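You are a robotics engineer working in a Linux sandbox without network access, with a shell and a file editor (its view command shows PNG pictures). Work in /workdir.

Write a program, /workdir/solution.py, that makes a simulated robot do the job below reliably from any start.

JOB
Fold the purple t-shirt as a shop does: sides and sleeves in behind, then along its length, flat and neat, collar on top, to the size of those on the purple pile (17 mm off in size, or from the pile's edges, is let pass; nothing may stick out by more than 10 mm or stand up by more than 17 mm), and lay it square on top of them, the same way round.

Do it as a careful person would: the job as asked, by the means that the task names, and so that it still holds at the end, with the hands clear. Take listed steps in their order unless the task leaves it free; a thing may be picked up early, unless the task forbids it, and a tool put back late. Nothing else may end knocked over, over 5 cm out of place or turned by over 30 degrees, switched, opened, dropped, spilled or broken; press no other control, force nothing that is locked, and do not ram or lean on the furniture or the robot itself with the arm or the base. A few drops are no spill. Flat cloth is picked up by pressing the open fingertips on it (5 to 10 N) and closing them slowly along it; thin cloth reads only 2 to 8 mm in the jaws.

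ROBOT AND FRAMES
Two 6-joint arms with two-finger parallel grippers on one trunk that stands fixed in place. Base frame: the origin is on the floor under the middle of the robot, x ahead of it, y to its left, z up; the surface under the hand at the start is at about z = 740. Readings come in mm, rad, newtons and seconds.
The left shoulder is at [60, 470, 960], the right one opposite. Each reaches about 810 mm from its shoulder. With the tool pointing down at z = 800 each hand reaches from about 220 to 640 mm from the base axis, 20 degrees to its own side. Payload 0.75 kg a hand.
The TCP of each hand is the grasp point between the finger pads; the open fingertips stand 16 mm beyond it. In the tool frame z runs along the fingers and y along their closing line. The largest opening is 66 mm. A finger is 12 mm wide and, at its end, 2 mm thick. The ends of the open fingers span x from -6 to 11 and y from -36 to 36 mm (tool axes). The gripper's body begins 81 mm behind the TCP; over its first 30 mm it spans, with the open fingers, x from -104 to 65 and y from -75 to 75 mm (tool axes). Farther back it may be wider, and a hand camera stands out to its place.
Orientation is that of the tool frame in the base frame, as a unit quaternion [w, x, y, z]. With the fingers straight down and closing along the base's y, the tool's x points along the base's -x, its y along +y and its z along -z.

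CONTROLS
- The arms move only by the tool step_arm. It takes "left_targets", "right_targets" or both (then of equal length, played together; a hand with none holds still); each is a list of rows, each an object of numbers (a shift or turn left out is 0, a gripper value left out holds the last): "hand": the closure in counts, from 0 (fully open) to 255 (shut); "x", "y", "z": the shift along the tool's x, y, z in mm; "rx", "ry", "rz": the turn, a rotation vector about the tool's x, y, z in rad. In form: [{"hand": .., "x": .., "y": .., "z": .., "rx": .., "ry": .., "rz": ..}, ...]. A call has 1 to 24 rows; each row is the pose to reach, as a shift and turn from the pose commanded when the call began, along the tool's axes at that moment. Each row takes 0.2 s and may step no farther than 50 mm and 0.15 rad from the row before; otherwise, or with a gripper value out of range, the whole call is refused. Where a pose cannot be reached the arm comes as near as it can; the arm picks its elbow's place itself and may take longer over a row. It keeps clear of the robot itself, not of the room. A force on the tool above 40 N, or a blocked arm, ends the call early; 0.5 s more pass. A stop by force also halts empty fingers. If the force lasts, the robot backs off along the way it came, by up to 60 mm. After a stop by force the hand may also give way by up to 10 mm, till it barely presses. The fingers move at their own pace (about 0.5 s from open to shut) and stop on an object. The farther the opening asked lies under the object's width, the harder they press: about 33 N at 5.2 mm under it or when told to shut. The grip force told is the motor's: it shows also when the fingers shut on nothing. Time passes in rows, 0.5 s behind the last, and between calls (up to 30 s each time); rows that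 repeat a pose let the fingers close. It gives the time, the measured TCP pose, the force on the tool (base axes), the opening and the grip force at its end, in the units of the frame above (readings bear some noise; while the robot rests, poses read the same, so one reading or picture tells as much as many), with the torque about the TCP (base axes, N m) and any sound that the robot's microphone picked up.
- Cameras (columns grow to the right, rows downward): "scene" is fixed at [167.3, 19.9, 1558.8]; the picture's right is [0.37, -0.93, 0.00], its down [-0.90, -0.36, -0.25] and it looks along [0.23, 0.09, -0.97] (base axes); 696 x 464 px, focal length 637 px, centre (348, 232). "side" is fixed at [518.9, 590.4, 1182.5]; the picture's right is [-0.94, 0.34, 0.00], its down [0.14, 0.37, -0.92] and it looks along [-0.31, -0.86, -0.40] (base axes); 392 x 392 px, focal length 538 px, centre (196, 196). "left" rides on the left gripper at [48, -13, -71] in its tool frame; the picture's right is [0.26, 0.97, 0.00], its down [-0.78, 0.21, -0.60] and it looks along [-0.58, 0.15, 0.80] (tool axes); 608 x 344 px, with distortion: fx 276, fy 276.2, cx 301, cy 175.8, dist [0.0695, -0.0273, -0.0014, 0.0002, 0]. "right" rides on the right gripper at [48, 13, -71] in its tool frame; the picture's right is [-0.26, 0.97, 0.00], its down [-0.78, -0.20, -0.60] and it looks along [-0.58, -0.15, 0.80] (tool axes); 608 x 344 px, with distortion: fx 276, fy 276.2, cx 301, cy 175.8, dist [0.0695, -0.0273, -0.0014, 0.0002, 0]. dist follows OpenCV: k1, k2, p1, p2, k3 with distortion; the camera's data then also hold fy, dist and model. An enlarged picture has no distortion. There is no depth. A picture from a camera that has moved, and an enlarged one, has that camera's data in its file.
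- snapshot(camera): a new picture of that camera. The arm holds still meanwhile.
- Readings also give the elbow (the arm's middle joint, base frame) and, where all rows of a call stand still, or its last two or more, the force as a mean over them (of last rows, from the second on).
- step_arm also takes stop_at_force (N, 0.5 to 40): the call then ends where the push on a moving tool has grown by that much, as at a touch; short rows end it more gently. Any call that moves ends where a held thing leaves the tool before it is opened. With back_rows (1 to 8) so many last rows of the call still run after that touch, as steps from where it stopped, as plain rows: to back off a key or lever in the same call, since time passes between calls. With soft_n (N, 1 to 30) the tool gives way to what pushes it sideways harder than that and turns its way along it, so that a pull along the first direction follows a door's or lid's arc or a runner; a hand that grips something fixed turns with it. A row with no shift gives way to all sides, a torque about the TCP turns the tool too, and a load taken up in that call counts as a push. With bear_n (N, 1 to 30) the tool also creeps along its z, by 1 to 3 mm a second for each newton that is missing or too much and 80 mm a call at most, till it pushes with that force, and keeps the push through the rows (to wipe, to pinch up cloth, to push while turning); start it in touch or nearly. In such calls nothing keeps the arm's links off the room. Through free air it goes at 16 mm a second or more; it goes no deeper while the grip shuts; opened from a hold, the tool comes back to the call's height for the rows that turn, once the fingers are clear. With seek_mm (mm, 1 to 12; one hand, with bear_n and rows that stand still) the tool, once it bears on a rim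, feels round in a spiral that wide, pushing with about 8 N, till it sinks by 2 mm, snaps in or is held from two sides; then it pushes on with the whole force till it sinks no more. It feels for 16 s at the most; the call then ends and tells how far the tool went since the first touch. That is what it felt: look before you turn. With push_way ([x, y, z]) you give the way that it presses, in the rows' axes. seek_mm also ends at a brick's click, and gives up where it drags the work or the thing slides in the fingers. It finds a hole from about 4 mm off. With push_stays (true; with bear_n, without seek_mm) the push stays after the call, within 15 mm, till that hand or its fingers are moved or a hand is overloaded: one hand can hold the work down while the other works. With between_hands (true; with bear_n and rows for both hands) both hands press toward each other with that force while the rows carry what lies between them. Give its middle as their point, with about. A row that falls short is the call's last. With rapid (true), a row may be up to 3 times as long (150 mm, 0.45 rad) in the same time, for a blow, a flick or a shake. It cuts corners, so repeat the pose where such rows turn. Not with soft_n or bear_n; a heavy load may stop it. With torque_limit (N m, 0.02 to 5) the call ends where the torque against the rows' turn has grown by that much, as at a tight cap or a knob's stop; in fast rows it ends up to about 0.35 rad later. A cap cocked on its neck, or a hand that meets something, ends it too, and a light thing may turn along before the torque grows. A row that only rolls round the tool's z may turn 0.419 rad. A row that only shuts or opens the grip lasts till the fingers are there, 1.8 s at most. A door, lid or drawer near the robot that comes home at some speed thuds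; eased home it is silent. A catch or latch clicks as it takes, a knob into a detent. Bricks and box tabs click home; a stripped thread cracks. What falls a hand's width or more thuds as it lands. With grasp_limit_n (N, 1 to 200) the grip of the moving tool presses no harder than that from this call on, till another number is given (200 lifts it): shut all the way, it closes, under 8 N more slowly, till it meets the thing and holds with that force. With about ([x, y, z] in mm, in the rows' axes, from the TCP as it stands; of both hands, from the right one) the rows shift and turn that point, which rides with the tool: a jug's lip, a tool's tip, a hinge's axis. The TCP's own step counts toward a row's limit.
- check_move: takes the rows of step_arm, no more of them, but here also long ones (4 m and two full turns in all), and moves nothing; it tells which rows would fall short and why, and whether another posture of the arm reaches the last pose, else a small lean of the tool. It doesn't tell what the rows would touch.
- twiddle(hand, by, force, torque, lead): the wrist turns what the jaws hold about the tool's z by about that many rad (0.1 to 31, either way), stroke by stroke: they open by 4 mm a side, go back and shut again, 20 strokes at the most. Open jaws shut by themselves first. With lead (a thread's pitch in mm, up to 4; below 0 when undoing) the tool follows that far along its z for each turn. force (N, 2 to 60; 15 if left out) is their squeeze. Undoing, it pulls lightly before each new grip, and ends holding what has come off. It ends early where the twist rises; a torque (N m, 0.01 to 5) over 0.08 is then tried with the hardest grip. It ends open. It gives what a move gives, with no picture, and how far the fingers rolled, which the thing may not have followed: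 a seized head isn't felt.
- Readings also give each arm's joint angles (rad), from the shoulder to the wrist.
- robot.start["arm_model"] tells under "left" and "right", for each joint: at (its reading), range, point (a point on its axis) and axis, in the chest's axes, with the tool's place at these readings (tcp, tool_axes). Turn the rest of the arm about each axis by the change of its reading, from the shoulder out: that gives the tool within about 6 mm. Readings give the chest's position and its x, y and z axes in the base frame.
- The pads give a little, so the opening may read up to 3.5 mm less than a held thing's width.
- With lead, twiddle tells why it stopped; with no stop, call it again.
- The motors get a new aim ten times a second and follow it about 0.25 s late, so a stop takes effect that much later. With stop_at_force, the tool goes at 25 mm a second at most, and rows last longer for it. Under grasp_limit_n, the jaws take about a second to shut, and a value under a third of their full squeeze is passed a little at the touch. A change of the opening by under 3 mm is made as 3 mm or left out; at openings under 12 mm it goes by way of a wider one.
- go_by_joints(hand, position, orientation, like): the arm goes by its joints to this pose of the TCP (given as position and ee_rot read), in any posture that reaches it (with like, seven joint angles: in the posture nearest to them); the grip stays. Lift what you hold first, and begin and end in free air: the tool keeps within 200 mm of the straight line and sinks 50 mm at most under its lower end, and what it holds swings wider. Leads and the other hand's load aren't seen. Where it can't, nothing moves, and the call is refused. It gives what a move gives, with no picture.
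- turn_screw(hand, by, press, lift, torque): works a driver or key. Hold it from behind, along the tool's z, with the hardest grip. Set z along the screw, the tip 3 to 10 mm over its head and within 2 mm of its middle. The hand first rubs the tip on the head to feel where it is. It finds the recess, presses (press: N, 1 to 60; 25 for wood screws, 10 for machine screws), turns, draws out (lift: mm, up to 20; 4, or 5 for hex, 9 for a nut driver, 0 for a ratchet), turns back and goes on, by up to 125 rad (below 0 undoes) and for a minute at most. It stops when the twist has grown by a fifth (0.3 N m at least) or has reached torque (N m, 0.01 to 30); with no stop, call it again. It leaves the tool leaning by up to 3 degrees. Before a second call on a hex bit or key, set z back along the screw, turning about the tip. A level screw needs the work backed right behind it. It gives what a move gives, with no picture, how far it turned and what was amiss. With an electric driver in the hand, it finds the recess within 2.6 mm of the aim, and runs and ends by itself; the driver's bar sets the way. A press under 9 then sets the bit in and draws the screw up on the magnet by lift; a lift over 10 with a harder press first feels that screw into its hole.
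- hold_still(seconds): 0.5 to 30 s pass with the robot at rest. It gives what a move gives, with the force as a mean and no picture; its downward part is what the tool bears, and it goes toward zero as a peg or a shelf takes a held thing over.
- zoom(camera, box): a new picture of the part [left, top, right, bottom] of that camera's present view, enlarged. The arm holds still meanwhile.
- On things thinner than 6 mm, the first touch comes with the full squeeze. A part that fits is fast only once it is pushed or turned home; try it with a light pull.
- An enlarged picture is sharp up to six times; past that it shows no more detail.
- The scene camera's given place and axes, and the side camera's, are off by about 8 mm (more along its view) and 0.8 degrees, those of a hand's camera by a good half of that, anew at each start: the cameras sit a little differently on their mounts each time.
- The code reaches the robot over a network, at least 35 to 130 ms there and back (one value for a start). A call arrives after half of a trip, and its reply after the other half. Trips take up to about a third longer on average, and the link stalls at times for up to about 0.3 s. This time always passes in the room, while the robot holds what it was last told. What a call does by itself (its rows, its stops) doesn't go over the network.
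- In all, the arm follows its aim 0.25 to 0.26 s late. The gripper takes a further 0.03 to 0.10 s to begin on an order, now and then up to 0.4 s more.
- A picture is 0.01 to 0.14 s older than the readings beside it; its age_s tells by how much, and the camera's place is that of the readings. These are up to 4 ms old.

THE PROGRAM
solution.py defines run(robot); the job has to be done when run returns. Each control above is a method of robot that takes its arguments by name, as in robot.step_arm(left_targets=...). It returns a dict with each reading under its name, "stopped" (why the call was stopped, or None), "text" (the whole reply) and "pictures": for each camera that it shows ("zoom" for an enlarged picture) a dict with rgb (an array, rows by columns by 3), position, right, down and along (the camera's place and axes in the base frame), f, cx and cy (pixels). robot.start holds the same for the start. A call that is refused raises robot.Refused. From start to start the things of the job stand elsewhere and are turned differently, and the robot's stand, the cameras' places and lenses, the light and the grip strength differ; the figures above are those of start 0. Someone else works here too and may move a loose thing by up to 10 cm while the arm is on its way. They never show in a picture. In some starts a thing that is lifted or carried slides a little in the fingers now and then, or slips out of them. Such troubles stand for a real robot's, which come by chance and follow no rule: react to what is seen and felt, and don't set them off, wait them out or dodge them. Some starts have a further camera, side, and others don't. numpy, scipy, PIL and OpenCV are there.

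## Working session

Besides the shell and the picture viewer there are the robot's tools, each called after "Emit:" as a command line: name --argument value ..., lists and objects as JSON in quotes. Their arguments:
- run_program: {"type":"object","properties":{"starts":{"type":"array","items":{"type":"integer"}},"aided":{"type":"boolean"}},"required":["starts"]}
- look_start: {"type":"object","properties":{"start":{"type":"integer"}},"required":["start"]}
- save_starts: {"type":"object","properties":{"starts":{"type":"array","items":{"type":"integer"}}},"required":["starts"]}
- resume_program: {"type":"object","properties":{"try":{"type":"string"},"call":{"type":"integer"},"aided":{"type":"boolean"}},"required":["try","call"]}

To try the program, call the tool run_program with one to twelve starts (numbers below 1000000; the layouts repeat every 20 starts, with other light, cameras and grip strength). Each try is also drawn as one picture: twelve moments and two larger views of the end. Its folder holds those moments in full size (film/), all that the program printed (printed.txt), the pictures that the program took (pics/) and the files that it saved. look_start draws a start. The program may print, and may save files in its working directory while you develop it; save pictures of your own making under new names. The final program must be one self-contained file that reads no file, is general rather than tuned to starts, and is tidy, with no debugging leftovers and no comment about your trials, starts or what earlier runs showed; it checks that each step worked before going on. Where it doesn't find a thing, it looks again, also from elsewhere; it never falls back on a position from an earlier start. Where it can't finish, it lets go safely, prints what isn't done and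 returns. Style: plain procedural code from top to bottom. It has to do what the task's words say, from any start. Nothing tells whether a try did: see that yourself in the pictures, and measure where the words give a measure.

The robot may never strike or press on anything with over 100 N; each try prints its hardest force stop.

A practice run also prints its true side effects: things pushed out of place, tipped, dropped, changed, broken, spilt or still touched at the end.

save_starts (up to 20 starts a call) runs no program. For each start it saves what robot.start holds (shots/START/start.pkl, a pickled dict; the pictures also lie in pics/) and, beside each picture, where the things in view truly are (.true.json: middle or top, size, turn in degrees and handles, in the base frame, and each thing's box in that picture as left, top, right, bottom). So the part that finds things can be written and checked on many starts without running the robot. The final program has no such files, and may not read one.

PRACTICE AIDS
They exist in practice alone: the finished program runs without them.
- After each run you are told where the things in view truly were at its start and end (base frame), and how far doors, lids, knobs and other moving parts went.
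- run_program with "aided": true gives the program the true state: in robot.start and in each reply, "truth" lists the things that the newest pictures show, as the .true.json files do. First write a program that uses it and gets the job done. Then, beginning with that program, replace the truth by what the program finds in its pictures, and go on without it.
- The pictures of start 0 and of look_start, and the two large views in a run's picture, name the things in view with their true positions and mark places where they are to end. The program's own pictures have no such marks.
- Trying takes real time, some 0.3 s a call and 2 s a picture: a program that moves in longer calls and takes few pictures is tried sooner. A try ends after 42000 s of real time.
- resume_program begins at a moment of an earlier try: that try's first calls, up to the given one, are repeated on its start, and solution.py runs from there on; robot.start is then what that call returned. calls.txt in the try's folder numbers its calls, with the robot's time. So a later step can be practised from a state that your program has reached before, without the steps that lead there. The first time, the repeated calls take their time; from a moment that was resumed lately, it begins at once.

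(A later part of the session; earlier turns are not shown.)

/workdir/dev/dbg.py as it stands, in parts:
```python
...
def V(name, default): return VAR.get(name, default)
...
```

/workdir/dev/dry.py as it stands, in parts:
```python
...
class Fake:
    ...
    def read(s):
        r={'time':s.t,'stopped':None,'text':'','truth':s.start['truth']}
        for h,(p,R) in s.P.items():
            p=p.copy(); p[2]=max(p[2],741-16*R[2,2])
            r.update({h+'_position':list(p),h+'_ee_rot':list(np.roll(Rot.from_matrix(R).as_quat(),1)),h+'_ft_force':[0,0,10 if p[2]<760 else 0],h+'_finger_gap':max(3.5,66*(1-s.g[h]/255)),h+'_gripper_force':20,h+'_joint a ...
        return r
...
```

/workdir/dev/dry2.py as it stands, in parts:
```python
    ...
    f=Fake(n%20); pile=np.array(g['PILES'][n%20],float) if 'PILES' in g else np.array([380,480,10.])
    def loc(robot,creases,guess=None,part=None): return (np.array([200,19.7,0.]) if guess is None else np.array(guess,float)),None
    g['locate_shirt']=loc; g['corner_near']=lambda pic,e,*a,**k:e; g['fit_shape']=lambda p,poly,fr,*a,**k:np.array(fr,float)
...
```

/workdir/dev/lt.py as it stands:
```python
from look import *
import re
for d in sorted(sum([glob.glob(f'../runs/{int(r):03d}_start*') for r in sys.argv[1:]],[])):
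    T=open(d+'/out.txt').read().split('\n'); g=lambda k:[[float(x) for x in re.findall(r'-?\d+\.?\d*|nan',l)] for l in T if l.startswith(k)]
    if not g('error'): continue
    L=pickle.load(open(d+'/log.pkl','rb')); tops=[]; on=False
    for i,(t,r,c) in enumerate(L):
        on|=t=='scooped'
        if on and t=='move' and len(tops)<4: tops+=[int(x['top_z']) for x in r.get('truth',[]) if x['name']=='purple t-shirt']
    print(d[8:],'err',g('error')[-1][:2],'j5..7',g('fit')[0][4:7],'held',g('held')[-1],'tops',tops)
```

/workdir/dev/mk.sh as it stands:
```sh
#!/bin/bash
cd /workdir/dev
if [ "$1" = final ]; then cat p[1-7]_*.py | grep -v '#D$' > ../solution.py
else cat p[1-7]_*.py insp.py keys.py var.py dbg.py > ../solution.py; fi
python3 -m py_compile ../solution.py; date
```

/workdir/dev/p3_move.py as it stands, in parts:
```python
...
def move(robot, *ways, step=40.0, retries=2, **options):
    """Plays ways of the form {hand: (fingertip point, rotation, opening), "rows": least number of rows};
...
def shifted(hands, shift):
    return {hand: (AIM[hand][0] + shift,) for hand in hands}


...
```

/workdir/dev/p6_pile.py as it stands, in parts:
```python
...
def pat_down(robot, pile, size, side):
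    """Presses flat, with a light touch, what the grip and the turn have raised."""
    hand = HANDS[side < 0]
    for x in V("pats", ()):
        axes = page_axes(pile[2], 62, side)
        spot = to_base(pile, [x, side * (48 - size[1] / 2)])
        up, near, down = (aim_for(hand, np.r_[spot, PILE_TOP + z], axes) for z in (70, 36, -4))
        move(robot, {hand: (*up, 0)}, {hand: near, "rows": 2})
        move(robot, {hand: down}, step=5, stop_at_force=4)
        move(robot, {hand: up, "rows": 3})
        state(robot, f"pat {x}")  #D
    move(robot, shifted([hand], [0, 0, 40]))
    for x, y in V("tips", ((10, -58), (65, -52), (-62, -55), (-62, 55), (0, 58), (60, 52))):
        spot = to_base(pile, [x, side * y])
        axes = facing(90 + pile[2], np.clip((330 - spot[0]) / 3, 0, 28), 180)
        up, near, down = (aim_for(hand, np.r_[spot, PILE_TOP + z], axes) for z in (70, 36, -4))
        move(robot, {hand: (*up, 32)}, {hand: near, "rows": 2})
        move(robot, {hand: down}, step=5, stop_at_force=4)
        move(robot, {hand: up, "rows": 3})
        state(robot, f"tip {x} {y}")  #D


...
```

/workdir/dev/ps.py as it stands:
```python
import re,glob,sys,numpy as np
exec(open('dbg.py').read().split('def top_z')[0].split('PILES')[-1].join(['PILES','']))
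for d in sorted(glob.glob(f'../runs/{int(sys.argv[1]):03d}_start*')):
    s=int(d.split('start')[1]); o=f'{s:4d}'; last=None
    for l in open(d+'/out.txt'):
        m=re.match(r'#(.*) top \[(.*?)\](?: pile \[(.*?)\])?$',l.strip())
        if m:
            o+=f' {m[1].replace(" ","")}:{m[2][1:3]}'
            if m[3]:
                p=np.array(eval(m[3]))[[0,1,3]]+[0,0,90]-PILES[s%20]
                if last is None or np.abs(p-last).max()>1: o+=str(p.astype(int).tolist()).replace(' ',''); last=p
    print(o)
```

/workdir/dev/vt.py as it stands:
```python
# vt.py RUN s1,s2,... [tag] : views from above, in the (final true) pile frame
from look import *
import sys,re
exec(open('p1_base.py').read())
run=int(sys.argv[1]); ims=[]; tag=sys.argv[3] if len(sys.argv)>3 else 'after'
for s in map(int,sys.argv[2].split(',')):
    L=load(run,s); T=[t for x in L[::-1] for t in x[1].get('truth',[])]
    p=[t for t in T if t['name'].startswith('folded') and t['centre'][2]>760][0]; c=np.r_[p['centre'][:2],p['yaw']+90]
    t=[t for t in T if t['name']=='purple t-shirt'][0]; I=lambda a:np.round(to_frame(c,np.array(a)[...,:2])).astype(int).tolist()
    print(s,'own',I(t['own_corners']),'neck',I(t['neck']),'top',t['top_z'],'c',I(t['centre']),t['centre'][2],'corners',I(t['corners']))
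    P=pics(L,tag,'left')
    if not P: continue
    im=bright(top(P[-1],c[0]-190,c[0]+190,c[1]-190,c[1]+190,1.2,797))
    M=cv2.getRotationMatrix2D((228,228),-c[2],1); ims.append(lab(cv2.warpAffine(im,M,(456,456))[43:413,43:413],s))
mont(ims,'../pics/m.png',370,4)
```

```bash
cd /workdir/dev && sed -i "s/else np.array(guess,float)),None/else np.array(guess,float)),np.mgrid[0:700:5,-400:400:5].reshape(2,-1).T*1./" dry2.py && time CL=3 python3 dry2.py 2 6 11 4 9 5 17 0 1 3 2>&1 | tail -50; sed -n 1,80p dry.py
```

```text
sol:885: RuntimeWarning: invalid value encountered in cast
sol:885: RuntimeWarning: invalid value encountered in cast
sol:885: RuntimeWarning: invalid value encountered in cast
sol:885: RuntimeWarning: invalid value encountered in cast
sol:885: RuntimeWarning: invalid value encountered in cast
sol:885: RuntimeWarning: invalid value encountered in cast
sol:885: RuntimeWarning: invalid value encountered in cast
start 2
  call 37 run>with_retries>fold_side>withdraw left to [280. 310. 950.] err 0 jmargin 0.35 wrist 543 q6 0.22 clear 116
Not done: laying it square on the pile (the shirt does not lie neatly on the pile).
 time 180 calls 95
start 6
  call 37 run>with_retries>fold_side>withdraw left to [280. 310. 950.] err 0 jmargin 0.35 wrist 543 q6 0.22 clear 116
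Not done: laying it square on the pile (the shirt does not lie neatly on the pile).
 time 179 calls 95
start 11
  call 37 run>with_retries>fold_side>withdraw left to [280. 310. 950.] err 0 jmargin 0.35 wrist 543 q6 0.22 clear 116
  call 70 run>pat_down left to [395. 294. 940.] err 1 jmargin 0.00 wrist 541 q6 2.20 clear 175
Not done: laying it square on the pile (the shirt does not lie neatly on the pile).
 time 178 calls 95
start 4
  call 37 run>with_retries>fold_side>withdraw left to [280. 310. 950.] err 0 jmargin 0.35 wrist 543 q6 0.22 clear 116
  call 70 run>pat_down left to [364. 247. 940.] err 0 jmargin 0.00 wrist 539 q6 2.20 clear 140
Not done: laying it square on the pile (the shirt does not lie neatly on the pile).
 time 178 calls 95
start 9
  call 37 run>with_retries>fold_side>withdraw left to [280. 310. 950.] err 0 jmargin 0.35 wrist 543 q6 0.22 clear 116
Not done: laying it square on the pile (the shirt does not lie neatly on the pile).
 time 180 calls 95
start 5
  call 37 run>with_retries>fold_side>withdraw left to [280. 310. 950.] err 0 jmargin 0.35 wrist 543 q6 0.22 clear 116
Not done: laying it square on the pile (the shirt does not lie neatly on the pile).
 time 182 calls 95
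start 17
  call 37 run>with_retries>fold_side>withdraw left to [280. 310. 950.] err 0 jmargin 0.35 wrist 543 q6 0.22 clear 116
Not done: laying it square on the pile (the shirt does not lie neatly on the pile).
 time 180 calls 95
start 0
  call 37 run>with_retries>fold_side>withdraw left to [280. 310. 950.] err 0 jmargin 0.35 wrist 543 q6 0.22 clear 116
Not done: laying it square on the pile (the shirt does not lie neatly on the pile).
 time 180 calls 95
start 1
  call 37 run>with_retries>fold_side>withdraw left to [280. 310. 950.] err 0 jmargin 0.35 wrist 543 q6 0.22 clear 116
Not done: laying it square on the pile (the shirt does not lie neatly on the pile).
 time 181 calls 95
start 3
  call 37 run>with_retries>fold_side>withdraw left to [280. 310. 950.] err 0 jmargin 0.35 wrist 543 q6 0.22 clear 116
Not done: laying it square on the pile (the shirt does not lie neatly on the pile).
 time 180 calls 95
import sys,pickle,numpy as np,os,copy
from scipy.spatial.transform import Rotation as Rot
from scipy.optimize import least_squares
class Fake:
    class Refused(Exception): pass
    def __init__(s,n):
        s.start=pickle.load(open(f'/workdir/shots/{n}/start.pkl','rb')); s.t=0; s.calls=0
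        import json,glob
        s.start['truth']=json.load(open(glob.glob(f'/workdir/shots/{n}/pics/*scene*.true.json')[0]))['things']
        s.q={h:np.array(s.start[h+'_joint angles']) for h in ('left','right')}
        s.P={h:(np.array(s.start[h+'_position']),Rot.from_quat(np.roll(s.start[h+'_ee_rot'],-1)).as_matrix()) for h in s.q}
        s.g={h:0 for h in s.q}; s.dry=True
    def fk(s,h,q):
        m=s.start['arm_model'][h]; p=np.array(m['tcp'],float); R=np.array(m['tool_axes']).T
        for j in range(6,-1,-1):
            if j==2: continue
            a=np.array(m['axis'][j]); Q=Rot.from_rotvec(a/np.linalg.norm(a)*(q[j]-m['at'][j])).as_matrix(); c=np.array(m['point'][j])
            p=c+Q@(p-c); R=Q@R
        return p+[0,0,960],R
    def ik(s,h,p,R):
        lim=np.array(s.start['arm_model'][h]['range']); lim[2]=[-1e-3,1e-3]
        def f(q):
            a,B=s.fk(h,q); return np.r_[a-p,200*Rot.from_matrix(B@R.T).as_rotvec(),0.3*(q-s.q[h])]
        r=least_squares(f,np.clip(s.q[h],lim[:,0]+1e-6,lim[:,1]-1e-6),bounds=lim.T,xtol=1e-5,ftol=1e-5)
        s.q[h]=r.x; return np.linalg.norm(r.fun[:6]),np.delete(np.minimum(r.x-lim[:,0],lim[:,1]-r.x),2).min()
    def read(s):
        r={'time':s.t,'stopped':None,'text':'','truth':s.start['truth']}
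        for h,(p,R) in s.P.items():
            p=p.copy(); p[2]=max(p[2],741-16*R[2,2])
            r.update({h+'_position':list(p),h+'_ee_rot':list(np.roll(Rot.from_matrix(R).as_quat(),1)),h+'_ft_force':[0,0,10 if p[2]<760 else 0],h+'_finger_gap':max(3.5,66*(1-s.g[h]/255)),h+'_gripper_force':20,h+'_joint angles':list(s.q[h])})
        return r
    def step_arm(s,left_targets=None,right_targets=None,**k):
        if k.get('stop_at_force')==8:
            h='left' if left_targets else 'right'; s.P[h]=(s.P[h][0]-[0,0,17],s.P[h][1]); return {**s.read(),'stopped':'as was asked',h+'_finger_gap':54}
        s.calls+=1; import traceback; who='>'.join(f.name for f in traceback.extract_stack()[2:-3])
        for h,rows in (('left',left_targets),('right',right_targets)):
            if not rows: continue
            p0,R0=s.P[h]; worst=[0,9,0,9,999]; pp,Rp=p0,R0
            for w in rows:
                p=p0+R0@[w['x'],w['y'],w['z']]; R=R0@Rot.from_rotvec([w['rx'],w['ry'],w['rz']]).as_matrix(); s.g[h]=w['hand']
                if np.linalg.norm(p-pp)>(150 if k.get("rapid") else 50) or Rot.from_matrix(Rp.T@R).magnitude()>(0.45 if k.get("rapid") else 0.15): print('  ROW TOO LONG',who,h)
                pp,Rp=p,R
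                e,m=s.ik(h,p,R); d=np.linalg.norm(p-200*R[:,2]-[60,470 if h=='left' else -470,960])
                pz=p.copy(); pz[2]=max(p[2],741-16*R[2,2])
                B=pz+np.array([[60,(-3 if h=="left" else 3),-65],[60,(-23 if h=="left" else 23),-65],[22,75,-81],[22,-75,-81],[-22,75,-81],[-22,-75,-81],[-104,22,-95],[-104,-22,-95]])@R.T
                slab=np.maximum(B[:,0]-180,B[:,2]-833).min()
                worst=[max(worst[0],e),min(worst[1],m),max(worst[2],d),min(worst[3],abs(s.q[h][5])),min(worst[4],slab,B[:,2].min()-742)]
            s.P[h]=(p,R)
            if worst[0]>3 or worst[1]<0.04 or worst[2]>582 or worst[3]<0.25 or worst[4]<float(os.environ.get('CL',-3)): print(f'  call {s.calls} {who} {h} to {np.round(p+16*R[:,2])} err {worst[0]:.0f} jmargin {worst[1]:.2f} wrist {worst[2]:.0f} q6 {worst[3]:.2f} clear {worst[4]:.0f}')
        s.t+=0.5+0.2*len(left_targets or right_targets); return s.read()
    def snapshot(s,camera): return {'pictures':{camera:s.start['pictures'].get(camera,s.start['pictures']['scene'])},'truth':s.start['truth']}
    def zoom(s,**k): return {'pictures':{'zoom':{}}}
    def hold_still(s,**k): return s.read()
    def check_move(s,**k): return {'text':'dry'}
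if __name__=='__main__':
    os.makedirs('/tmp/dry',exist_ok=True); os.chdir('/tmp/dry')
    for n in sys.argv[1:]:
        g={}; exec(compile(open('/workdir/solution.py').read(),'sol','exec'),g); g['DRY']=int(os.environ.get('DRY',1))
        f=Fake(int(n)); print('start',n); g['run'](f); print(' time',round(f.t),'calls',f.calls)
real	1m56.518s
user	1m55.849s
sys	0m0.407s
```

```bash
cd /workdir/dev && python3 - <<'EOF'
s=open('p6_pile.py').read()
s=s.replace("    move(robot, shifted([hand], [0, 0, 40]))\n    for x, y in V(\"tips\"","    if V(\"pats\", ()): move(robot, shifted([hand], [0, 0, 30]))  #D\n    for x, y in V(\"tips\"")
open('p6_pile.py','w').write(s)
EOF
./mk.sh
```

```text
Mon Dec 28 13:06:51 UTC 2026
```

Emit:
run_program --starts '[2,11,903,905,928,17,19,10,921,4,6,16]' --aided true

```text
start 2: the program ran to its end; ended at 194 s after 153 calls; force stops 0; side effects: none; picture: runs/034_start2/film.png
truly, at the start (base frame, mm): purple t-shirt middle [431.0, 20.0, 742.0], its own corners (two of the hem, then the upper outer ends) [[200.0, -147.0, 742.0], [200.0, 186.0, 742.0], [546.0, 272.0, 743.0], [546.0, -232.0, 743.0]], the middle of its top edge [634.0, 20.0, 742.0], 100% lying open
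truly, at the end (base frame, mm): purple t-shirt middle [443.0, 477.0, 792.0], its own corners (two of the hem, then the upper outer ends) [[515.0, 590.0, 790.0], [528.0, 484.0, 792.0], [461.0, 548.0, 791.0], [487.0, 446.0, 795.0]], the middle of its top edge [548.0, 521.0, 783.0], 29% lying open; folded purple t-shirt middle [468.0, 486.0, 750.0], turned -71.0 degrees; confetti tube middle [570.0, -474.0, 845.0], turned -95.0 degrees
The shirt lies folded on the pile.

start 11: the program ran to its end; ended at 191 s after 153 calls; force stops 0; side effects: none; picture: runs/034_start11/film.png
truly, at the start (base frame, mm): purple t-shirt middle [431.0, 20.0, 742.0], its own corners (two of the hem, then the upper outer ends) [[200.0, -147.0, 742.0], [200.0, 186.0, 742.0], [546.0, 272.0, 743.0], [546.0, -232.0, 743.0]], the middle of its top edge [634.0, 20.0, 742.0], 100% lying open; folded purple t-shirt middle [330.0, 419.0, 771.0], turned -59.0 degrees; folded purple t-shirt middle [342.0, 414.0, 750.0], turned -61.0 degrees; confetti tube middle [570.0, -474.0, 845.0], turned -95.0 degrees
truly, at the end (base frame, mm): purple t-shirt middle [324.0, 408.0, 793.0], its own corners (two of the hem, then the upper outer ends) [[344.0, 552.0, 781.0], [410.0, 428.0, 793.0], [336.0, 464.0, 791.0], [377.0, 390.0, 799.0]], the middle of its top edge [415.0, 466.0, 783.0], 29% lying open; folded purple t-shirt middle [330.0, 419.0, 771.0], turned -59.0 degrees; folded purple t-shirt middle [342.0, 414.0, 750.0], turned -61.0 degrees; confetti tube middle [570.0, -474.0, 845.0], turned -95.0 degrees; confetti tube middle [575.0, -557.0, 845.0], turned -88.0 degrees
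The shirt lies folded on the pile.

start 903: the program ran to its end; ended at 204 s after 158 calls; force stops 1, the hardest at 40 N; side effects: none; picture: runs/034_start903/film.png
truly, at the start (base frame, mm): purple t-shirt middle [431.0, 20.0, 742.0], its own corners (two of the hem, then the upper outer ends) [[200.0, -147.0, 742.0], [200.0, 186.0, 742.0], [546.0, 272.0, 743.0], [546.0, -232.0, 743.0]], the middle of its top edge [634.0, 20.0, 742.0], 100% lying open; folded purple t-shirt middle [357.0, 418.0, 771.0], turned -108.0 degrees; folded purple t-shirt middle [363.0, 409.0, 750.0], turned -111.0 degrees
truly, at the end (base frame, mm): purple t-shirt middle [338.0, 420.0, 792.0], its own corners (two of the hem, then the upper outer ends) [[477.0, 469.0, 792.0], [400.0, 378.0, 793.0], [403.0, 459.0, 788.0], [335.0, 351.0, 796.0]], the middle of its top edge [444.0, 383.0, 783.0], 29% lying open; folded purple t-shirt middle [357.0, 418.0, 771.0], turned -109.0 degrees; folded purple t-shirt middle [363.0, 409.0, 750.0], turned -111.0 degrees; confetti tube middle [570.0, -474.0, 845.0], turned -95.0 degrees; bubble tub middle [568.0, -467.0, 1172.0], turned -89.0 degrees; confetti tube middle [575.0, -557.0, 845.0], turned -88.0 degrees
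STOP 91.5 ['fold_length', 'pinch'] stopped in row 3 (left hand): the force on the tool passed its limit a
The shirt lies folded on the pile.

start 905: the program ran to its end; ended at 193 s after 151 calls; force stops 0; side effects: none; picture: runs/034_start905/film.png
truly, at the start (base frame, mm): purple t-shirt middle [431.0, 20.0, 742.0], its own corners (two of the hem, then the upper outer ends) [[200.0, -147.0, 742.0], [200.0, 186.0, 742.0], [546.0, 272.0, 743.0], [546.0, -232.0, 743.0]], the middle of its top edge [634.0, 20.0, 742.0], 100% lying open; bubble tub middle [568.0, -467.0, 1172.0], turned -89.0 degrees
truly, at the end (base frame, mm): purple t-shirt middle [405.0, 477.0, 792.0], its own corners (two of the hem, then the upper outer ends) [[544.0, 498.0, 791.0], [460.0, 407.0, 793.0], [464.0, 486.0, 787.0], [411.0, 425.0, 798.0]], the middle of its top edge [506.0, 434.0, 784.0], 29% lying open; folded purple t-shirt middle [416.0, 475.0, 771.0], turned -119.0 degrees; folded purple t-shirt middle [420.0, 468.0, 750.0], turned -121.0 degrees; confetti tube middle [570.0, -474.0, 845.0], turned -95.0 degrees; bubble tub middle [568.0, -467.0, 1172.0], turned -89.0 degrees; confetti tube middle [575.0, -557.0, 845.0], turned -88.0 degrees
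The shirt lies folded on the pile.

start 928: the program ran to its end; ended at 194 s after 155 calls; force stops 0; side effects: none; picture: runs/034_start928/film.png
truly, at the start (base frame, mm): purple t-shirt middle [431.0, 20.0, 742.0], its own corners (two of the hem, then the upper outer ends) [[200.0, -147.0, 742.0], [200.0, 186.0, 742.0], [546.0, 272.0, 743.0], [546.0, -232.0, 743.0]], the middle of its top edge [634.0, 20.0, 742.0], 100% lying open; folded purple t-shirt middle [398.0, 431.0, 771.0], turned -93.0 degrees; folded purple t-shirt middle [408.0, 419.0, 750.0], turned -96.0 degrees
truly, at the end (base frame, mm): purple t-shirt middle [387.0, 426.0, 791.0], its own corners (two of the hem, then the upper outer ends) [[506.0, 505.0, 786.0], [478.0, 377.0, 789.0], [427.0, 461.0, 787.0], [413.0, 374.0, 796.0]], the middle of its top edge [492.0, 428.0, 783.0], 30% lying open; folded purple t-shirt middle [398.0, 432.0, 771.0], turned -93.0 degrees; folded purple t-shirt middle [408.0, 419.0, 750.0], turned -96.0 degrees; confetti tube middle [570.0, -474.0, 845.0], turned -95.0 degrees; confetti tube middle [575.0, -557.0, 845.0], turned -88.0 degrees
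The shirt lies folded on the pile.

start 17: the program ran to its end; ended at 206 s after 150 calls; force stops 0; side effects: none; picture: runs/034_start17/film.png
truly, at the start (base frame, mm): purple t-shirt middle [431.0, 20.0, 742.0], its own corners (two of the hem, then the upper outer ends) [[200.0, -147.0, 742.0], [200.0, 186.0, 742.0], [546.0, 272.0, 743.0], [546.0, -232.0, 743.0]], the middle of its top edge [634.0, 20.0, 742.0], 100% lying open; confetti tube middle [570.0, -474.0, 845.0], turned -95.0 degrees; bubble tub middle [568.0, -467.0, 1172.0], turned -89.0 degrees; folded purple t-shirt middle [306.0, 505.0, 771.0], turned -95.0 degrees; confetti tube middle [575.0, -557.0, 845.0], turned -88.0 degrees; folded purple t-shirt middle [316.0, 492.0, 750.0], turned -97.0 degrees
truly, at the end (base frame, mm): purple t-shirt middle [295.0, 504.0, 793.0], its own corners (two of the hem, then the upper outer ends) [[417.0, 573.0, 790.0], [373.0, 480.0, 783.0], [346.0, 546.0, 790.0], [315.0, 452.0, 801.0]], the middle of its top edge [398.0, 514.0, 783.0], 27% lying open; folded purple t-shirt middle [306.0, 505.0, 771.0], turned -94.0 degrees; folded purple t-shirt middle [316.0, 492.0, 750.0], turned -97.0 degrees; confetti tube middle [570.0, -474.0, 845.0], turned -95.0 degrees; bubble tub middle [568.0, -467.0, 1172.0], turned -89.0 degrees; confetti tube middle [575.0, -557.0, 845.0], turned -88.0 degrees
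The shirt lies folded on the pile.

start 19: the program ran to its end; ended at 202 s after 149 calls; force stops 0; side effects: none; picture: runs/034_start19/film.png
truly, at the start (base frame, mm): purple t-shirt middle [431.0, 20.0, 742.0], its own corners (two of the hem, then the upper outer ends) [[200.0, -147.0, 742.0], [200.0, 186.0, 742.0], [546.0, 272.0, 743.0], [546.0, -232.0, 743.0]], the middle of its top edge [634.0, 20.0, 742.0], 100% lying open
truly, at the end (base frame, mm): purple t-shirt middle [442.0, 438.0, 793.0], its own corners (two of the hem, then the upper outer ends) [[524.0, 503.0, 789.0], [534.0, 436.0, 792.0], [466.0, 494.0, 790.0], [483.0, 391.0, 796.0]], the middle of its top edge [546.0, 474.0, 785.0], 27% lying open; folded purple t-shirt middle [457.0, 440.0, 771.0], turned -75.0 degrees; folded purple t-shirt middle [470.0, 441.0, 750.0], turned -77.0 degrees; confetti tube middle [570.0, -474.0, 845.0], turned -95.0 degrees; confetti tube middle [575.0, -557.0, 845.0], turned -88.0 degrees
The shirt lies folded on the pile.

start 10: the program ran to its end; ended at 196 s after 148 calls; force stops 0; side effects: none; picture: runs/034_start10/film.png
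truly, at the start (base frame, mm): purple t-shirt middle [431.0, 20.0, 742.0], its own corners (two of the hem, then the upper outer ends) [[200.0, -147.0, 742.0], [200.0, 186.0, 742.0], [546.0, 272.0, 743.0], [546.0, -232.0, 743.0]], the middle of its top edge [634.0, 20.0, 742.0], 100% lying open; folded purple t-shirt middle [385.0, 513.0, 771.0], turned -82.0 degrees; folded purple t-shirt middle [399.0, 512.0, 750.0], turned -85.0 degrees; bubble tub middle [568.0, -467.0, 1172.0], turned -89.0 degrees
truly, at the end (base frame, mm): purple t-shirt middle [377.0, 515.0, 793.0], its own corners (two of the hem, then the upper outer ends) [[472.0, 593.0, 794.0], [463.0, 493.0, 788.0], [417.0, 556.0, 787.0], [414.0, 470.0, 801.0]], the middle of its top edge [470.0, 529.0, 784.0], 29% lying open; folded purple t-shirt middle [385.0, 514.0, 771.0], turned -83.0 degrees; folded purple t-shirt middle [399.0, 512.0, 750.0], turned -85.0 degrees; confetti tube middle [570.0, -474.0, 845.0], turned -95.0 degrees; bubble tub middle [568.0, -467.0, 1172.0], turned -89.0 degrees; confetti tube middle [575.0, -557.0, 845.0], turned -88.0 degrees
The shirt lies folded on the pile.

start 921: the program ran to its end; ended at 197 s after 153 calls; force stops 0; side effects: none; picture: runs/034_start921/film.png
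truly, at the start (base frame, mm): purple t-shirt middle [431.0, 20.0, 742.0], its own corners (two of the hem, then the upper outer ends) [[200.0, -147.0, 742.0], [200.0, 186.0, 742.0], [546.0, 272.0, 743.0], [546.0, -232.0, 743.0]], the middle of its top edge [634.0, 20.0, 742.0], 100% lying open; bubble tub middle [568.0, -467.0, 1172.0], turned -89.0 degrees
truly, at the end (base frame, mm): purple t-shirt middle [437.0, 483.0, 792.0], its own corners (two of the hem, then the upper outer ends) [[542.0, 564.0, 788.0], [520.0, 453.0, 791.0], [484.0, 530.0, 787.0], [465.0, 433.0, 796.0]], the middle of its top edge [551.0, 502.0, 783.0], 28% lying open; folded purple t-shirt middle [460.0, 482.0, 750.0], turned -90.0 degrees; confetti tube middle [570.0, -474.0, 845.0], turned -95.0 degrees; bubble tub middle [568.0, -467.0, 1172.0], turned -89.0 degrees; confetti tube middle [575.0, -557.0, 845.0], turned -88.0 degrees
Not done: laying it square on the pile (the shirt lies about 18 mm off the pile's edges).

start 4: the program ran to its end; ended at 220 s after 170 calls; force stops 0; side effects: none; picture: runs/034_start4/film.png
truly, at the start (base frame, mm): purple t-shirt middle [431.0, 20.0, 742.0], its own corners (two of the hem, then the upper outer ends) [[200.0, -147.0, 742.0], [200.0, 186.0, 742.0], [546.0, 272.0, 743.0], [546.0, -232.0, 743.0]], the middle of its top edge [634.0, 20.0, 742.0], 100% lying open; confetti tube middle [570.0, -474.0, 845.0], turned -95.0 degrees; folded purple t-shirt middle [319.0, 380.0, 771.0], turned -68.0 degrees; folded purple t-shirt middle [332.0, 377.0, 750.0], turned -70.0 degrees; bubble tub middle [568.0, -467.0, 1172.0], turned -89.0 degrees; confetti tube middle [575.0, -557.0, 845.0], turned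 -88.0 degrees
truly, at the end (base frame, mm): purple t-shirt middle [313.0, 373.0, 795.0], its own corners (two of the hem, then the upper outer ends) [[365.0, 502.0, 783.0], [405.0, 392.0, 783.0], [334.0, 436.0, 797.0], [355.0, 329.0, 805.0]], the middle of its top edge [399.0, 422.0, 783.0], 26% lying open; folded purple t-shirt middle [319.0, 380.0, 771.0], turned -68.0 degrees; folded purple t-shirt middle [332.0, 377.0, 750.0], turned -70.0 degrees; confetti tube middle [570.0, -474.0, 845.0], turned -95.0 degrees; bubble tub middle [568.0, -467.0, 1172.0], turned -89.0 degrees; confetti tube middle [575.0, -557.0, 845.0], turned -88.0 degrees
The shirt lies folded on the pile.

start 6: the program ran to its end; ended at 203 s after 153 calls; force stops 0; side effects: none; picture: runs/034_start6/film.png
truly, at the start (base frame, mm): purple t-shirt middle [431.0, 20.0, 742.0], its own corners (two of the hem, then the upper outer ends) [[200.0, -147.0, 742.0], [200.0, 186.0, 742.0], [546.0, 272.0, 743.0], [546.0, -232.0, 743.0]], the middle of its top edge [634.0, 20.0, 742.0], 100% lying open; folded purple t-shirt middle [321.0, 401.0, 771.0], turned -94.0 degrees; folded purple t-shirt middle [331.0, 388.0, 750.0], turned -97.0 degrees; confetti tube middle [570.0, -474.0, 845.0], turned -95.0 degrees
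truly, at the end (base frame, mm): purple t-shirt middle [320.0, 396.0, 793.0], its own corners (two of the hem, then the upper outer ends) [[434.0, 507.0, 755.0], [407.0, 369.0, 783.0], [372.0, 445.0, 787.0], [338.0, 336.0, 797.0]], the middle of its top edge [421.0, 392.0, 787.0], 28% lying open; folded purple t-shirt middle [321.0, 401.0, 771.0], turned -94.0 degrees; folded purple t-shirt middle [331.0, 388.0, 750.0], turned -97.0 degrees; confetti tube middle [570.0, -474.0, 845.0], turned -95.0 degrees; confetti tube middle [575.0, -557.0, 845.0], turned -88.0 degrees
The shirt lies folded on the pile.

start 16: the program ran to its end; ended at 198 s after 149 calls; force stops 0; side effects: none; picture: runs/034_start16/film.png
truly, at the start (base frame, mm): purple t-shirt middle [431.0, 20.0, 742.0], its own corners (two of the hem, then the upper outer ends) [[200.0, -147.0, 742.0], [200.0, 186.0, 742.0], [546.0, 272.0, 743.0], [546.0, -232.0, 743.0]], the middle of its top edge [634.0, 20.0, 742.0], 100% lying open; folded purple t-shirt middle [376.0, 406.0, 771.0], turned -72.0 degrees; folded purple t-shirt middle [389.0, 406.0, 750.0], turned -75.0 degrees
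truly, at the end (base frame, mm): purple t-shirt middle [370.0, 403.0, 794.0], its own corners (two of the hem, then the upper outer ends) [[450.0, 487.0, 783.0], [464.0, 407.0, 788.0], [392.0, 466.0, 791.0], [413.0, 362.0, 800.0]], the middle of its top edge [464.0, 449.0, 784.0], 27% lying open; folded purple t-shirt middle [376.0, 406.0, 771.0], turned -72.0 degrees; folded purple t-shirt middle [389.0, 406.0, 750.0], turned -75.0 degrees; confetti tube middle [570.0, -474.0, 845.0], turned -95.0 degrees; confetti tube middle [575.0, -557.0, 845.0], turned -88.0 degrees
The shirt lies folded on the pile.
```

```bash
cd /workdir/dev; python3 ev.py 34; TAG=after python3 ev.py 34; python3 ps.py 34; python3 lt.py 34; python3 vt.py 34 2,11,903,905,928,17,19,10,921,4,6,16 after | cut -c1-110
```

```text
            err     rz    len    wid     hx     hy    yaw    top   skew  skew2     cx     cy     nx     ny     cr    far   near     sx     sy     sa  moved
034:4     -29.8    3.9   -4.5   -2.8   -0.5   -1.0   22.0  828.0    2.7   -1.1   -7.8   -3.3   86.9   12.3  -95.1   88.6  -90.7   -2.2   -8.4    0.1    0.0
034:6     -10.8    0.5   -4.3   -6.4    3.5   -0.6   -4.0  828.0    3.9   -4.5   -2.7   -4.2   94.3   -0.4  -94.1  100.3  -91.7   -4.1   -3.0    0.6    0.0
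034:17    -10.2    0.7   -1.6    2.2    0.9    2.0   -5.0  821.0    0.4   -2.5  -11.0   -0.8   91.1   15.4 -105.8   91.0  -88.5   -3.9   -0.9    0.7    0.0
034:928    -5.7   -0.2    7.9    3.6    1.5    1.5   -3.0  814.0    0.8   -3.2  -11.7   -6.6   92.1   -0.2 -109.0   98.3 -100.0   -2.9   -2.0    0.6    1.0
034:905    -4.2   -0.9    7.8    6.1    0.1    2.8  -28.0  818.0   -0.8   -2.7  -11.1   -2.5   97.4    4.2 -109.0   94.5  -91.8    3.3    0.3    0.0    0.0
034:16     -2.7    0.3   -1.1   -3.7    3.2   -0.1   18.0  819.0    2.1   -1.8   -8.5   -0.4   89.7   17.1 -104.5   86.9  -82.1    7.8   -5.0    0.8    0.0
034:921     2.0    1.0   11.0    1.2   -3.6    1.7    2.0  824.0    0.3   -2.0  -11.2   -5.6  100.4    9.5 -109.5   89.8  -86.1    7.4   -0.4    2.1    1.0
034:19      7.9   -1.2    8.9   -3.5    2.9   -4.1   15.0  814.0    1.4    0.3  -15.0    2.0   95.5    8.6 -114.6   90.8  -72.0   10.9   -1.0    2.2    0.0
034:11     14.5   -3.3    7.1   -2.6    1.6   -1.1   31.0  824.0    0.3   -0.2  -11.7   -5.8   92.6   -3.1 -107.8   96.4  -92.9   -0.1    3.9    2.1    0.0
034:10     17.2   -0.1    8.0    2.8    2.5    0.3    8.0  817.0   -1.0   -2.0   -7.7    3.0   83.2    4.9 -106.0   96.6  -87.0    3.1    8.4    2.0    1.0
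034:2      25.2   -2.2   11.6   -6.0    0.3   -3.9   21.0  826.0    2.4    2.2  -15.6   -8.4   96.4   -2.5 -112.2   87.9  -92.1   14.6    3.4    2.8    2.0
034:903    28.8   -3.2    9.3   -8.1   -0.3   -4.8  -18.0  823.0   -1.4   -3.0  -19.9   -3.3   92.3   -5.8 -110.0   93.7  -88.1    4.4   11.5    1.2    0.0
mean        2.7   -0.4    5.0   -1.4    1.0   -0.6    4.9  821.3    0.9   -1.7  -11.2   -3.0   92.7    5.0 -106.5   92.9  -88.6    3.2    0.6    1.3    0.4
sd         16.1    1.9    5.8    4.3    1.9    2.4   16.8    4.7    1.6    1.7    4.2    3.3    4.5    7.3    5.9    4.2    6.5    5.9    5.3    0.9    0.6
            err     rz    len    wid     hx     hy    yaw    top   skew  skew2     cx     cy     nx     ny     cr    far   near     sx     sy     sa  moved
034:4     -29.8    3.9   -4.5   -2.8   -0.5   -1.0   22.0  817.0    2.6   -1.6   -8.2   -4.2   89.9    9.0  -97.0   87.2  -93.6   -2.2   -8.4    0.1    0.0
034:6     -10.8    0.5   -4.3   -6.4    3.5   -0.6   -4.0  815.0    2.8   -4.2   -0.6   -5.1  100.4   -2.0  -94.9   95.9  -94.5   -4.1   -3.0    0.6    0.0
034:17    -10.2    0.7   -1.6    2.2    0.9    2.0   -5.0  811.0    0.1   -2.4  -10.9   -1.8   91.1   15.4 -106.2   90.0  -90.4   -3.9   -0.9    0.7    0.0
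034:928    -5.7   -0.2    7.9    3.6    1.5    1.5   -3.0  810.0    0.6   -3.4  -10.7   -6.6   94.1    0.9 -109.0   98.3 -100.5   -2.9   -2.0    0.6    1.0
034:905    -4.2   -0.9    7.8    6.1    0.1    2.8  -28.0  809.0   -0.3   -2.0  -10.6   -3.6   98.6    7.8 -108.2   94.4  -93.2    3.3    0.3    0.0    0.0
034:16     -2.7    0.3   -1.1   -3.7    3.2   -0.1   18.0  811.0    3.0   -0.5   -6.6   -1.0   97.0   13.7 -104.3   89.6  -83.9    7.8   -5.0    0.8    0.0
034:921     2.0    1.0   11.0    1.2   -3.6    1.7    2.0  813.0    0.6   -2.1  -12.2   -5.6  102.4    9.4 -110.6   90.3  -88.6    7.4   -0.4    2.1    1.0
034:19      7.9   -1.2    8.9   -3.5    2.9   -4.1   15.0  812.0    1.6    0.5  -15.0    2.0   94.8    9.8 -114.3   91.1  -72.9   10.9   -1.0    2.2    0.0
034:11     14.5   -3.3    7.1   -2.6    1.6   -1.1   31.0  815.0    0.5   -0.2  -10.8   -6.3   97.1   -3.5 -107.4   96.8  -95.3   -0.1    3.9    2.1    0.0
034:10     17.2   -0.1    8.0    2.8    2.5    0.3    8.0  812.0   -1.6   -2.2   -7.8    2.0   86.2    4.5 -107.0   97.1  -89.5    3.1    8.4    2.0    1.0
034:2      25.2   -2.2   11.6   -6.0    0.3   -3.9   21.0  813.0    3.1    2.2  -15.6   -8.4   98.0   -1.0 -112.8   87.7  -93.4   14.6    3.4    2.8    2.0
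034:903    28.8   -3.2    9.3   -8.1   -0.3   -4.8  -18.0  820.0   -1.0   -3.3  -18.6   -4.3   93.7   -4.8 -109.5   94.5  -92.0    4.4   11.5    1.2    0.0
mean        2.7   -0.4    5.0   -1.4    1.0   -0.6    4.9  813.2    1.0   -1.6  -10.6   -3.6   95.3    4.9 -106.8   92.8  -90.6    3.2    0.6    1.3    0.4
sd         16.1    1.9    5.8    4.3    1.9    2.4   16.8    3.0    1.5    1.7    4.5    3.1    4.4    6.6    5.5    3.7    6.6    5.9    5.3    0.9    0.6
  10 laid:32[0,1,-1] out:17 before:17 tip10-58:15 tip65-52:15 tip-62-55:15 tip-6255:14 tip058:12 tip6052:12 after:12
  11 laid:31[0,0,0] out:24 before:24 tip10-58:23 tip65-52:22 tip-62-55:22 tip-6255:21 tip058:14 tip6052:15 after:15
  16 laid:34[0,0,0] out:19 before:19 tip10-58:16 tip65-52:15 tip-62-55:13 tip-6255:13 tip058:13 tip6052:11 after:11
  17 laid:34[0,0,1] out:21 before:21 pat0:16 pat65:14 tip-62-55:13 tip-6255:11 tip058:11 tip6052:11 after:11
  19 laid:29[0,0,0] out:14 before:14 pat0:14 pat65:14 tip-62-55:14 tip-6255:12 tip058:12 tip6052:12 after:12
   2 laid:63[0,2,-2] out:26 before:26 pat0:25 pat65:24 tip-62-55:15 tip-6255:13 tip058:13 tip6052:13 after:13
   4 laid:45[0,0,0] out:28 before:28 tip10-58:26 tip65-52:25 tip-62-55:25 tip-6255:21 tip058:17 tip6052:17 after:17
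   6 laid:36[0,0,0] out:28 before:28 tip10-58:22 tip65-52:21 tip-62-55:21 tip-6255:16 tip058:15 tip6052:15 after:15
 903 laid:58[0,0,0] out:23 before:23 tip10-58:22 tip65-52:22 tip-62-55:20 tip-6255:19 tip058:20 tip6052:20 after:20
 905 laid:43[0,0,0] out:18 before:18 pat0:18 pat65:18 tip-62-55:18 tip-6255:13 tip058:10 tip6052:09 after:09
 921 laid:45[0,1,0] out:24 before:24 tip10-58:22 tip65-52:22 tip-62-55:15 tip-6255:13 tip058:13 tip6052:13 after:13
 928 laid:39[0,1,0] out:14 before:14 pat0:14 pat65:14 tip-62-55:14 tip-6255:12 tip058:10 tip6052:10 after:10
034_start10 err [17.2, 10.5] j5..7 [-3.9, -1.2, 5.5] held [14.5, 45.3, 234.0, 186.8, 6.3] tops [832, 822, 817, 817]
034_start11 err [14.5, 10.6] j5..7 [-3.2, 0.4, -0.6] held [13.6, 43.9, 233.1, 181.4, 8.5] tops [835, 831, 826, 824]
034_start16 err [-2.7, 1.4] j5..7 [0.6, -1.9, -1.9] held [15.2, 44.9, 224.9, 180.3, 7.0] tops [834, 829, 819, 819]
034_start17 err [-10.2, -0.7] j5..7 [0.6, 0.5, 0.7] held [12.9, 47.0, 224.4, 186.2, 7.0] tops [838, 834, 828, 821]
034_start19 err [7.9, -1.8] j5..7 [-1.2, -1.7, -1.9] held [14.9, 40.9, 234.9, 180.5, 7.0] tops [829, 821, 814, 814]
034_start2 err [25.2, 11.7] j5..7 [-4.2, -1.4, 1.0] held [12.3, 41.1, 237.6, 178.0, 8.3] tops [863, 859, 826, 826]
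034_start4 err [-29.8, -13.9] j5..7 [4.7, -0.3, -0.9] held [11.5, 44.0, 221.5, 181.2, 7.8] tops [845, 839, 828, 828]
034_start6 err [-10.8, 2.0] j5..7 [0.8, 0.6, 0.0] held [15.5, 44.4, 221.7, 177.6, 8.1] tops [841, 836, 830, 828]
034_start903 err [28.8, 11.2] j5..7 [-4.5, -2.3, -1.4] held [11.7, 40.2, 235.3, 175.9, 8.2] tops [858, 858, 841, 823]
034_start905 err [-4.2, 2.2] j5..7 [0.2, 0.4, -1.6] held [12.1, 47.8, 233.8, 190.1, 9.1] tops [847, 843, 832, 818]
034_start921 err [2.0, 6.6] j5..7 [-0.7, 0.5, 3.4] held [8.4, 46.7, 237.0, 185.2, 7.8] tops [845, 838, 824, 824]
034_start928 err [-5.7, 3.9] j5..7 [-0.1, 1.2, 0.7] held [13.5, 46.5, 233.9, 187.6, 9.4] tops [844, 839, 833, 814]
2 own [[89, 75], [67, -29], [25, 53], [16, -52]] neck [98, -1] top 813.0 c [-16, -8] 792.0 corners [[82, 97], 
11 own [[81, 107], [73, -33], [28, 35], [25, -49]] neck [97, -3] top 815.0 c [-11, -6] 793.0 corners [[81, 107
903 own [[97, 87], [54, -24], [30, 54], [1, -71]] neck [94, -5] top 820.0 c [-19, -4] 792.0 corners [[-107, 91
905 own [[101, 82], [71, -38], [37, 33], [20, -46]] neck [99, 8] top 809.0 c [-11, -4] 792.0 corners [[-106, 8
928 own [[104, 79], [83, -51], [27, 30], [18, -57]] neck [94, 1] top 810.0 c [-11, -7] 791.0 corners [[-104, 9
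17 own [[106, 76], [69, -20], [37, 44], [13, -52]] neck [91, 15] top 811.0 c [-11, -2] 793.0 corners [[-106, 8
19 own [[81, 44], [73, -24], [23, 50], [12, -54]] neck [95, 10] top 812.0 c [-15, 2] 793.0 corners [[85, 94], 
10 own [[96, 68], [75, -30], [37, 38], [23, -47]] neck [86, 5] top 812.0 c [-8, 2] 793.0 corners [[98, 97], [-
921 own [[96, 72], [70, -38], [36, 40], [14, -57]] neck [102, 9] top 813.0 c [-12, -6] 792.0 corners [[92, 96]
4 own [[88, 96], [84, -21], [35, 46], [14, -61]] neck [90, 9] top 817.0 c [-8, -4] 795.0 corners [[88, 96], [-
6 own [[105, 114], [88, -26], [48, 47], [21, -64]] neck [100, -2] top 815.0 c [-1, -5] 793.0 corners [[-91, 83
16 own [[95, 54], [84, -26], [34, 52], [22, -53]] neck [97, 14] top 811.0 c [-7, -1] 794.0 corners [[88, 100],
```

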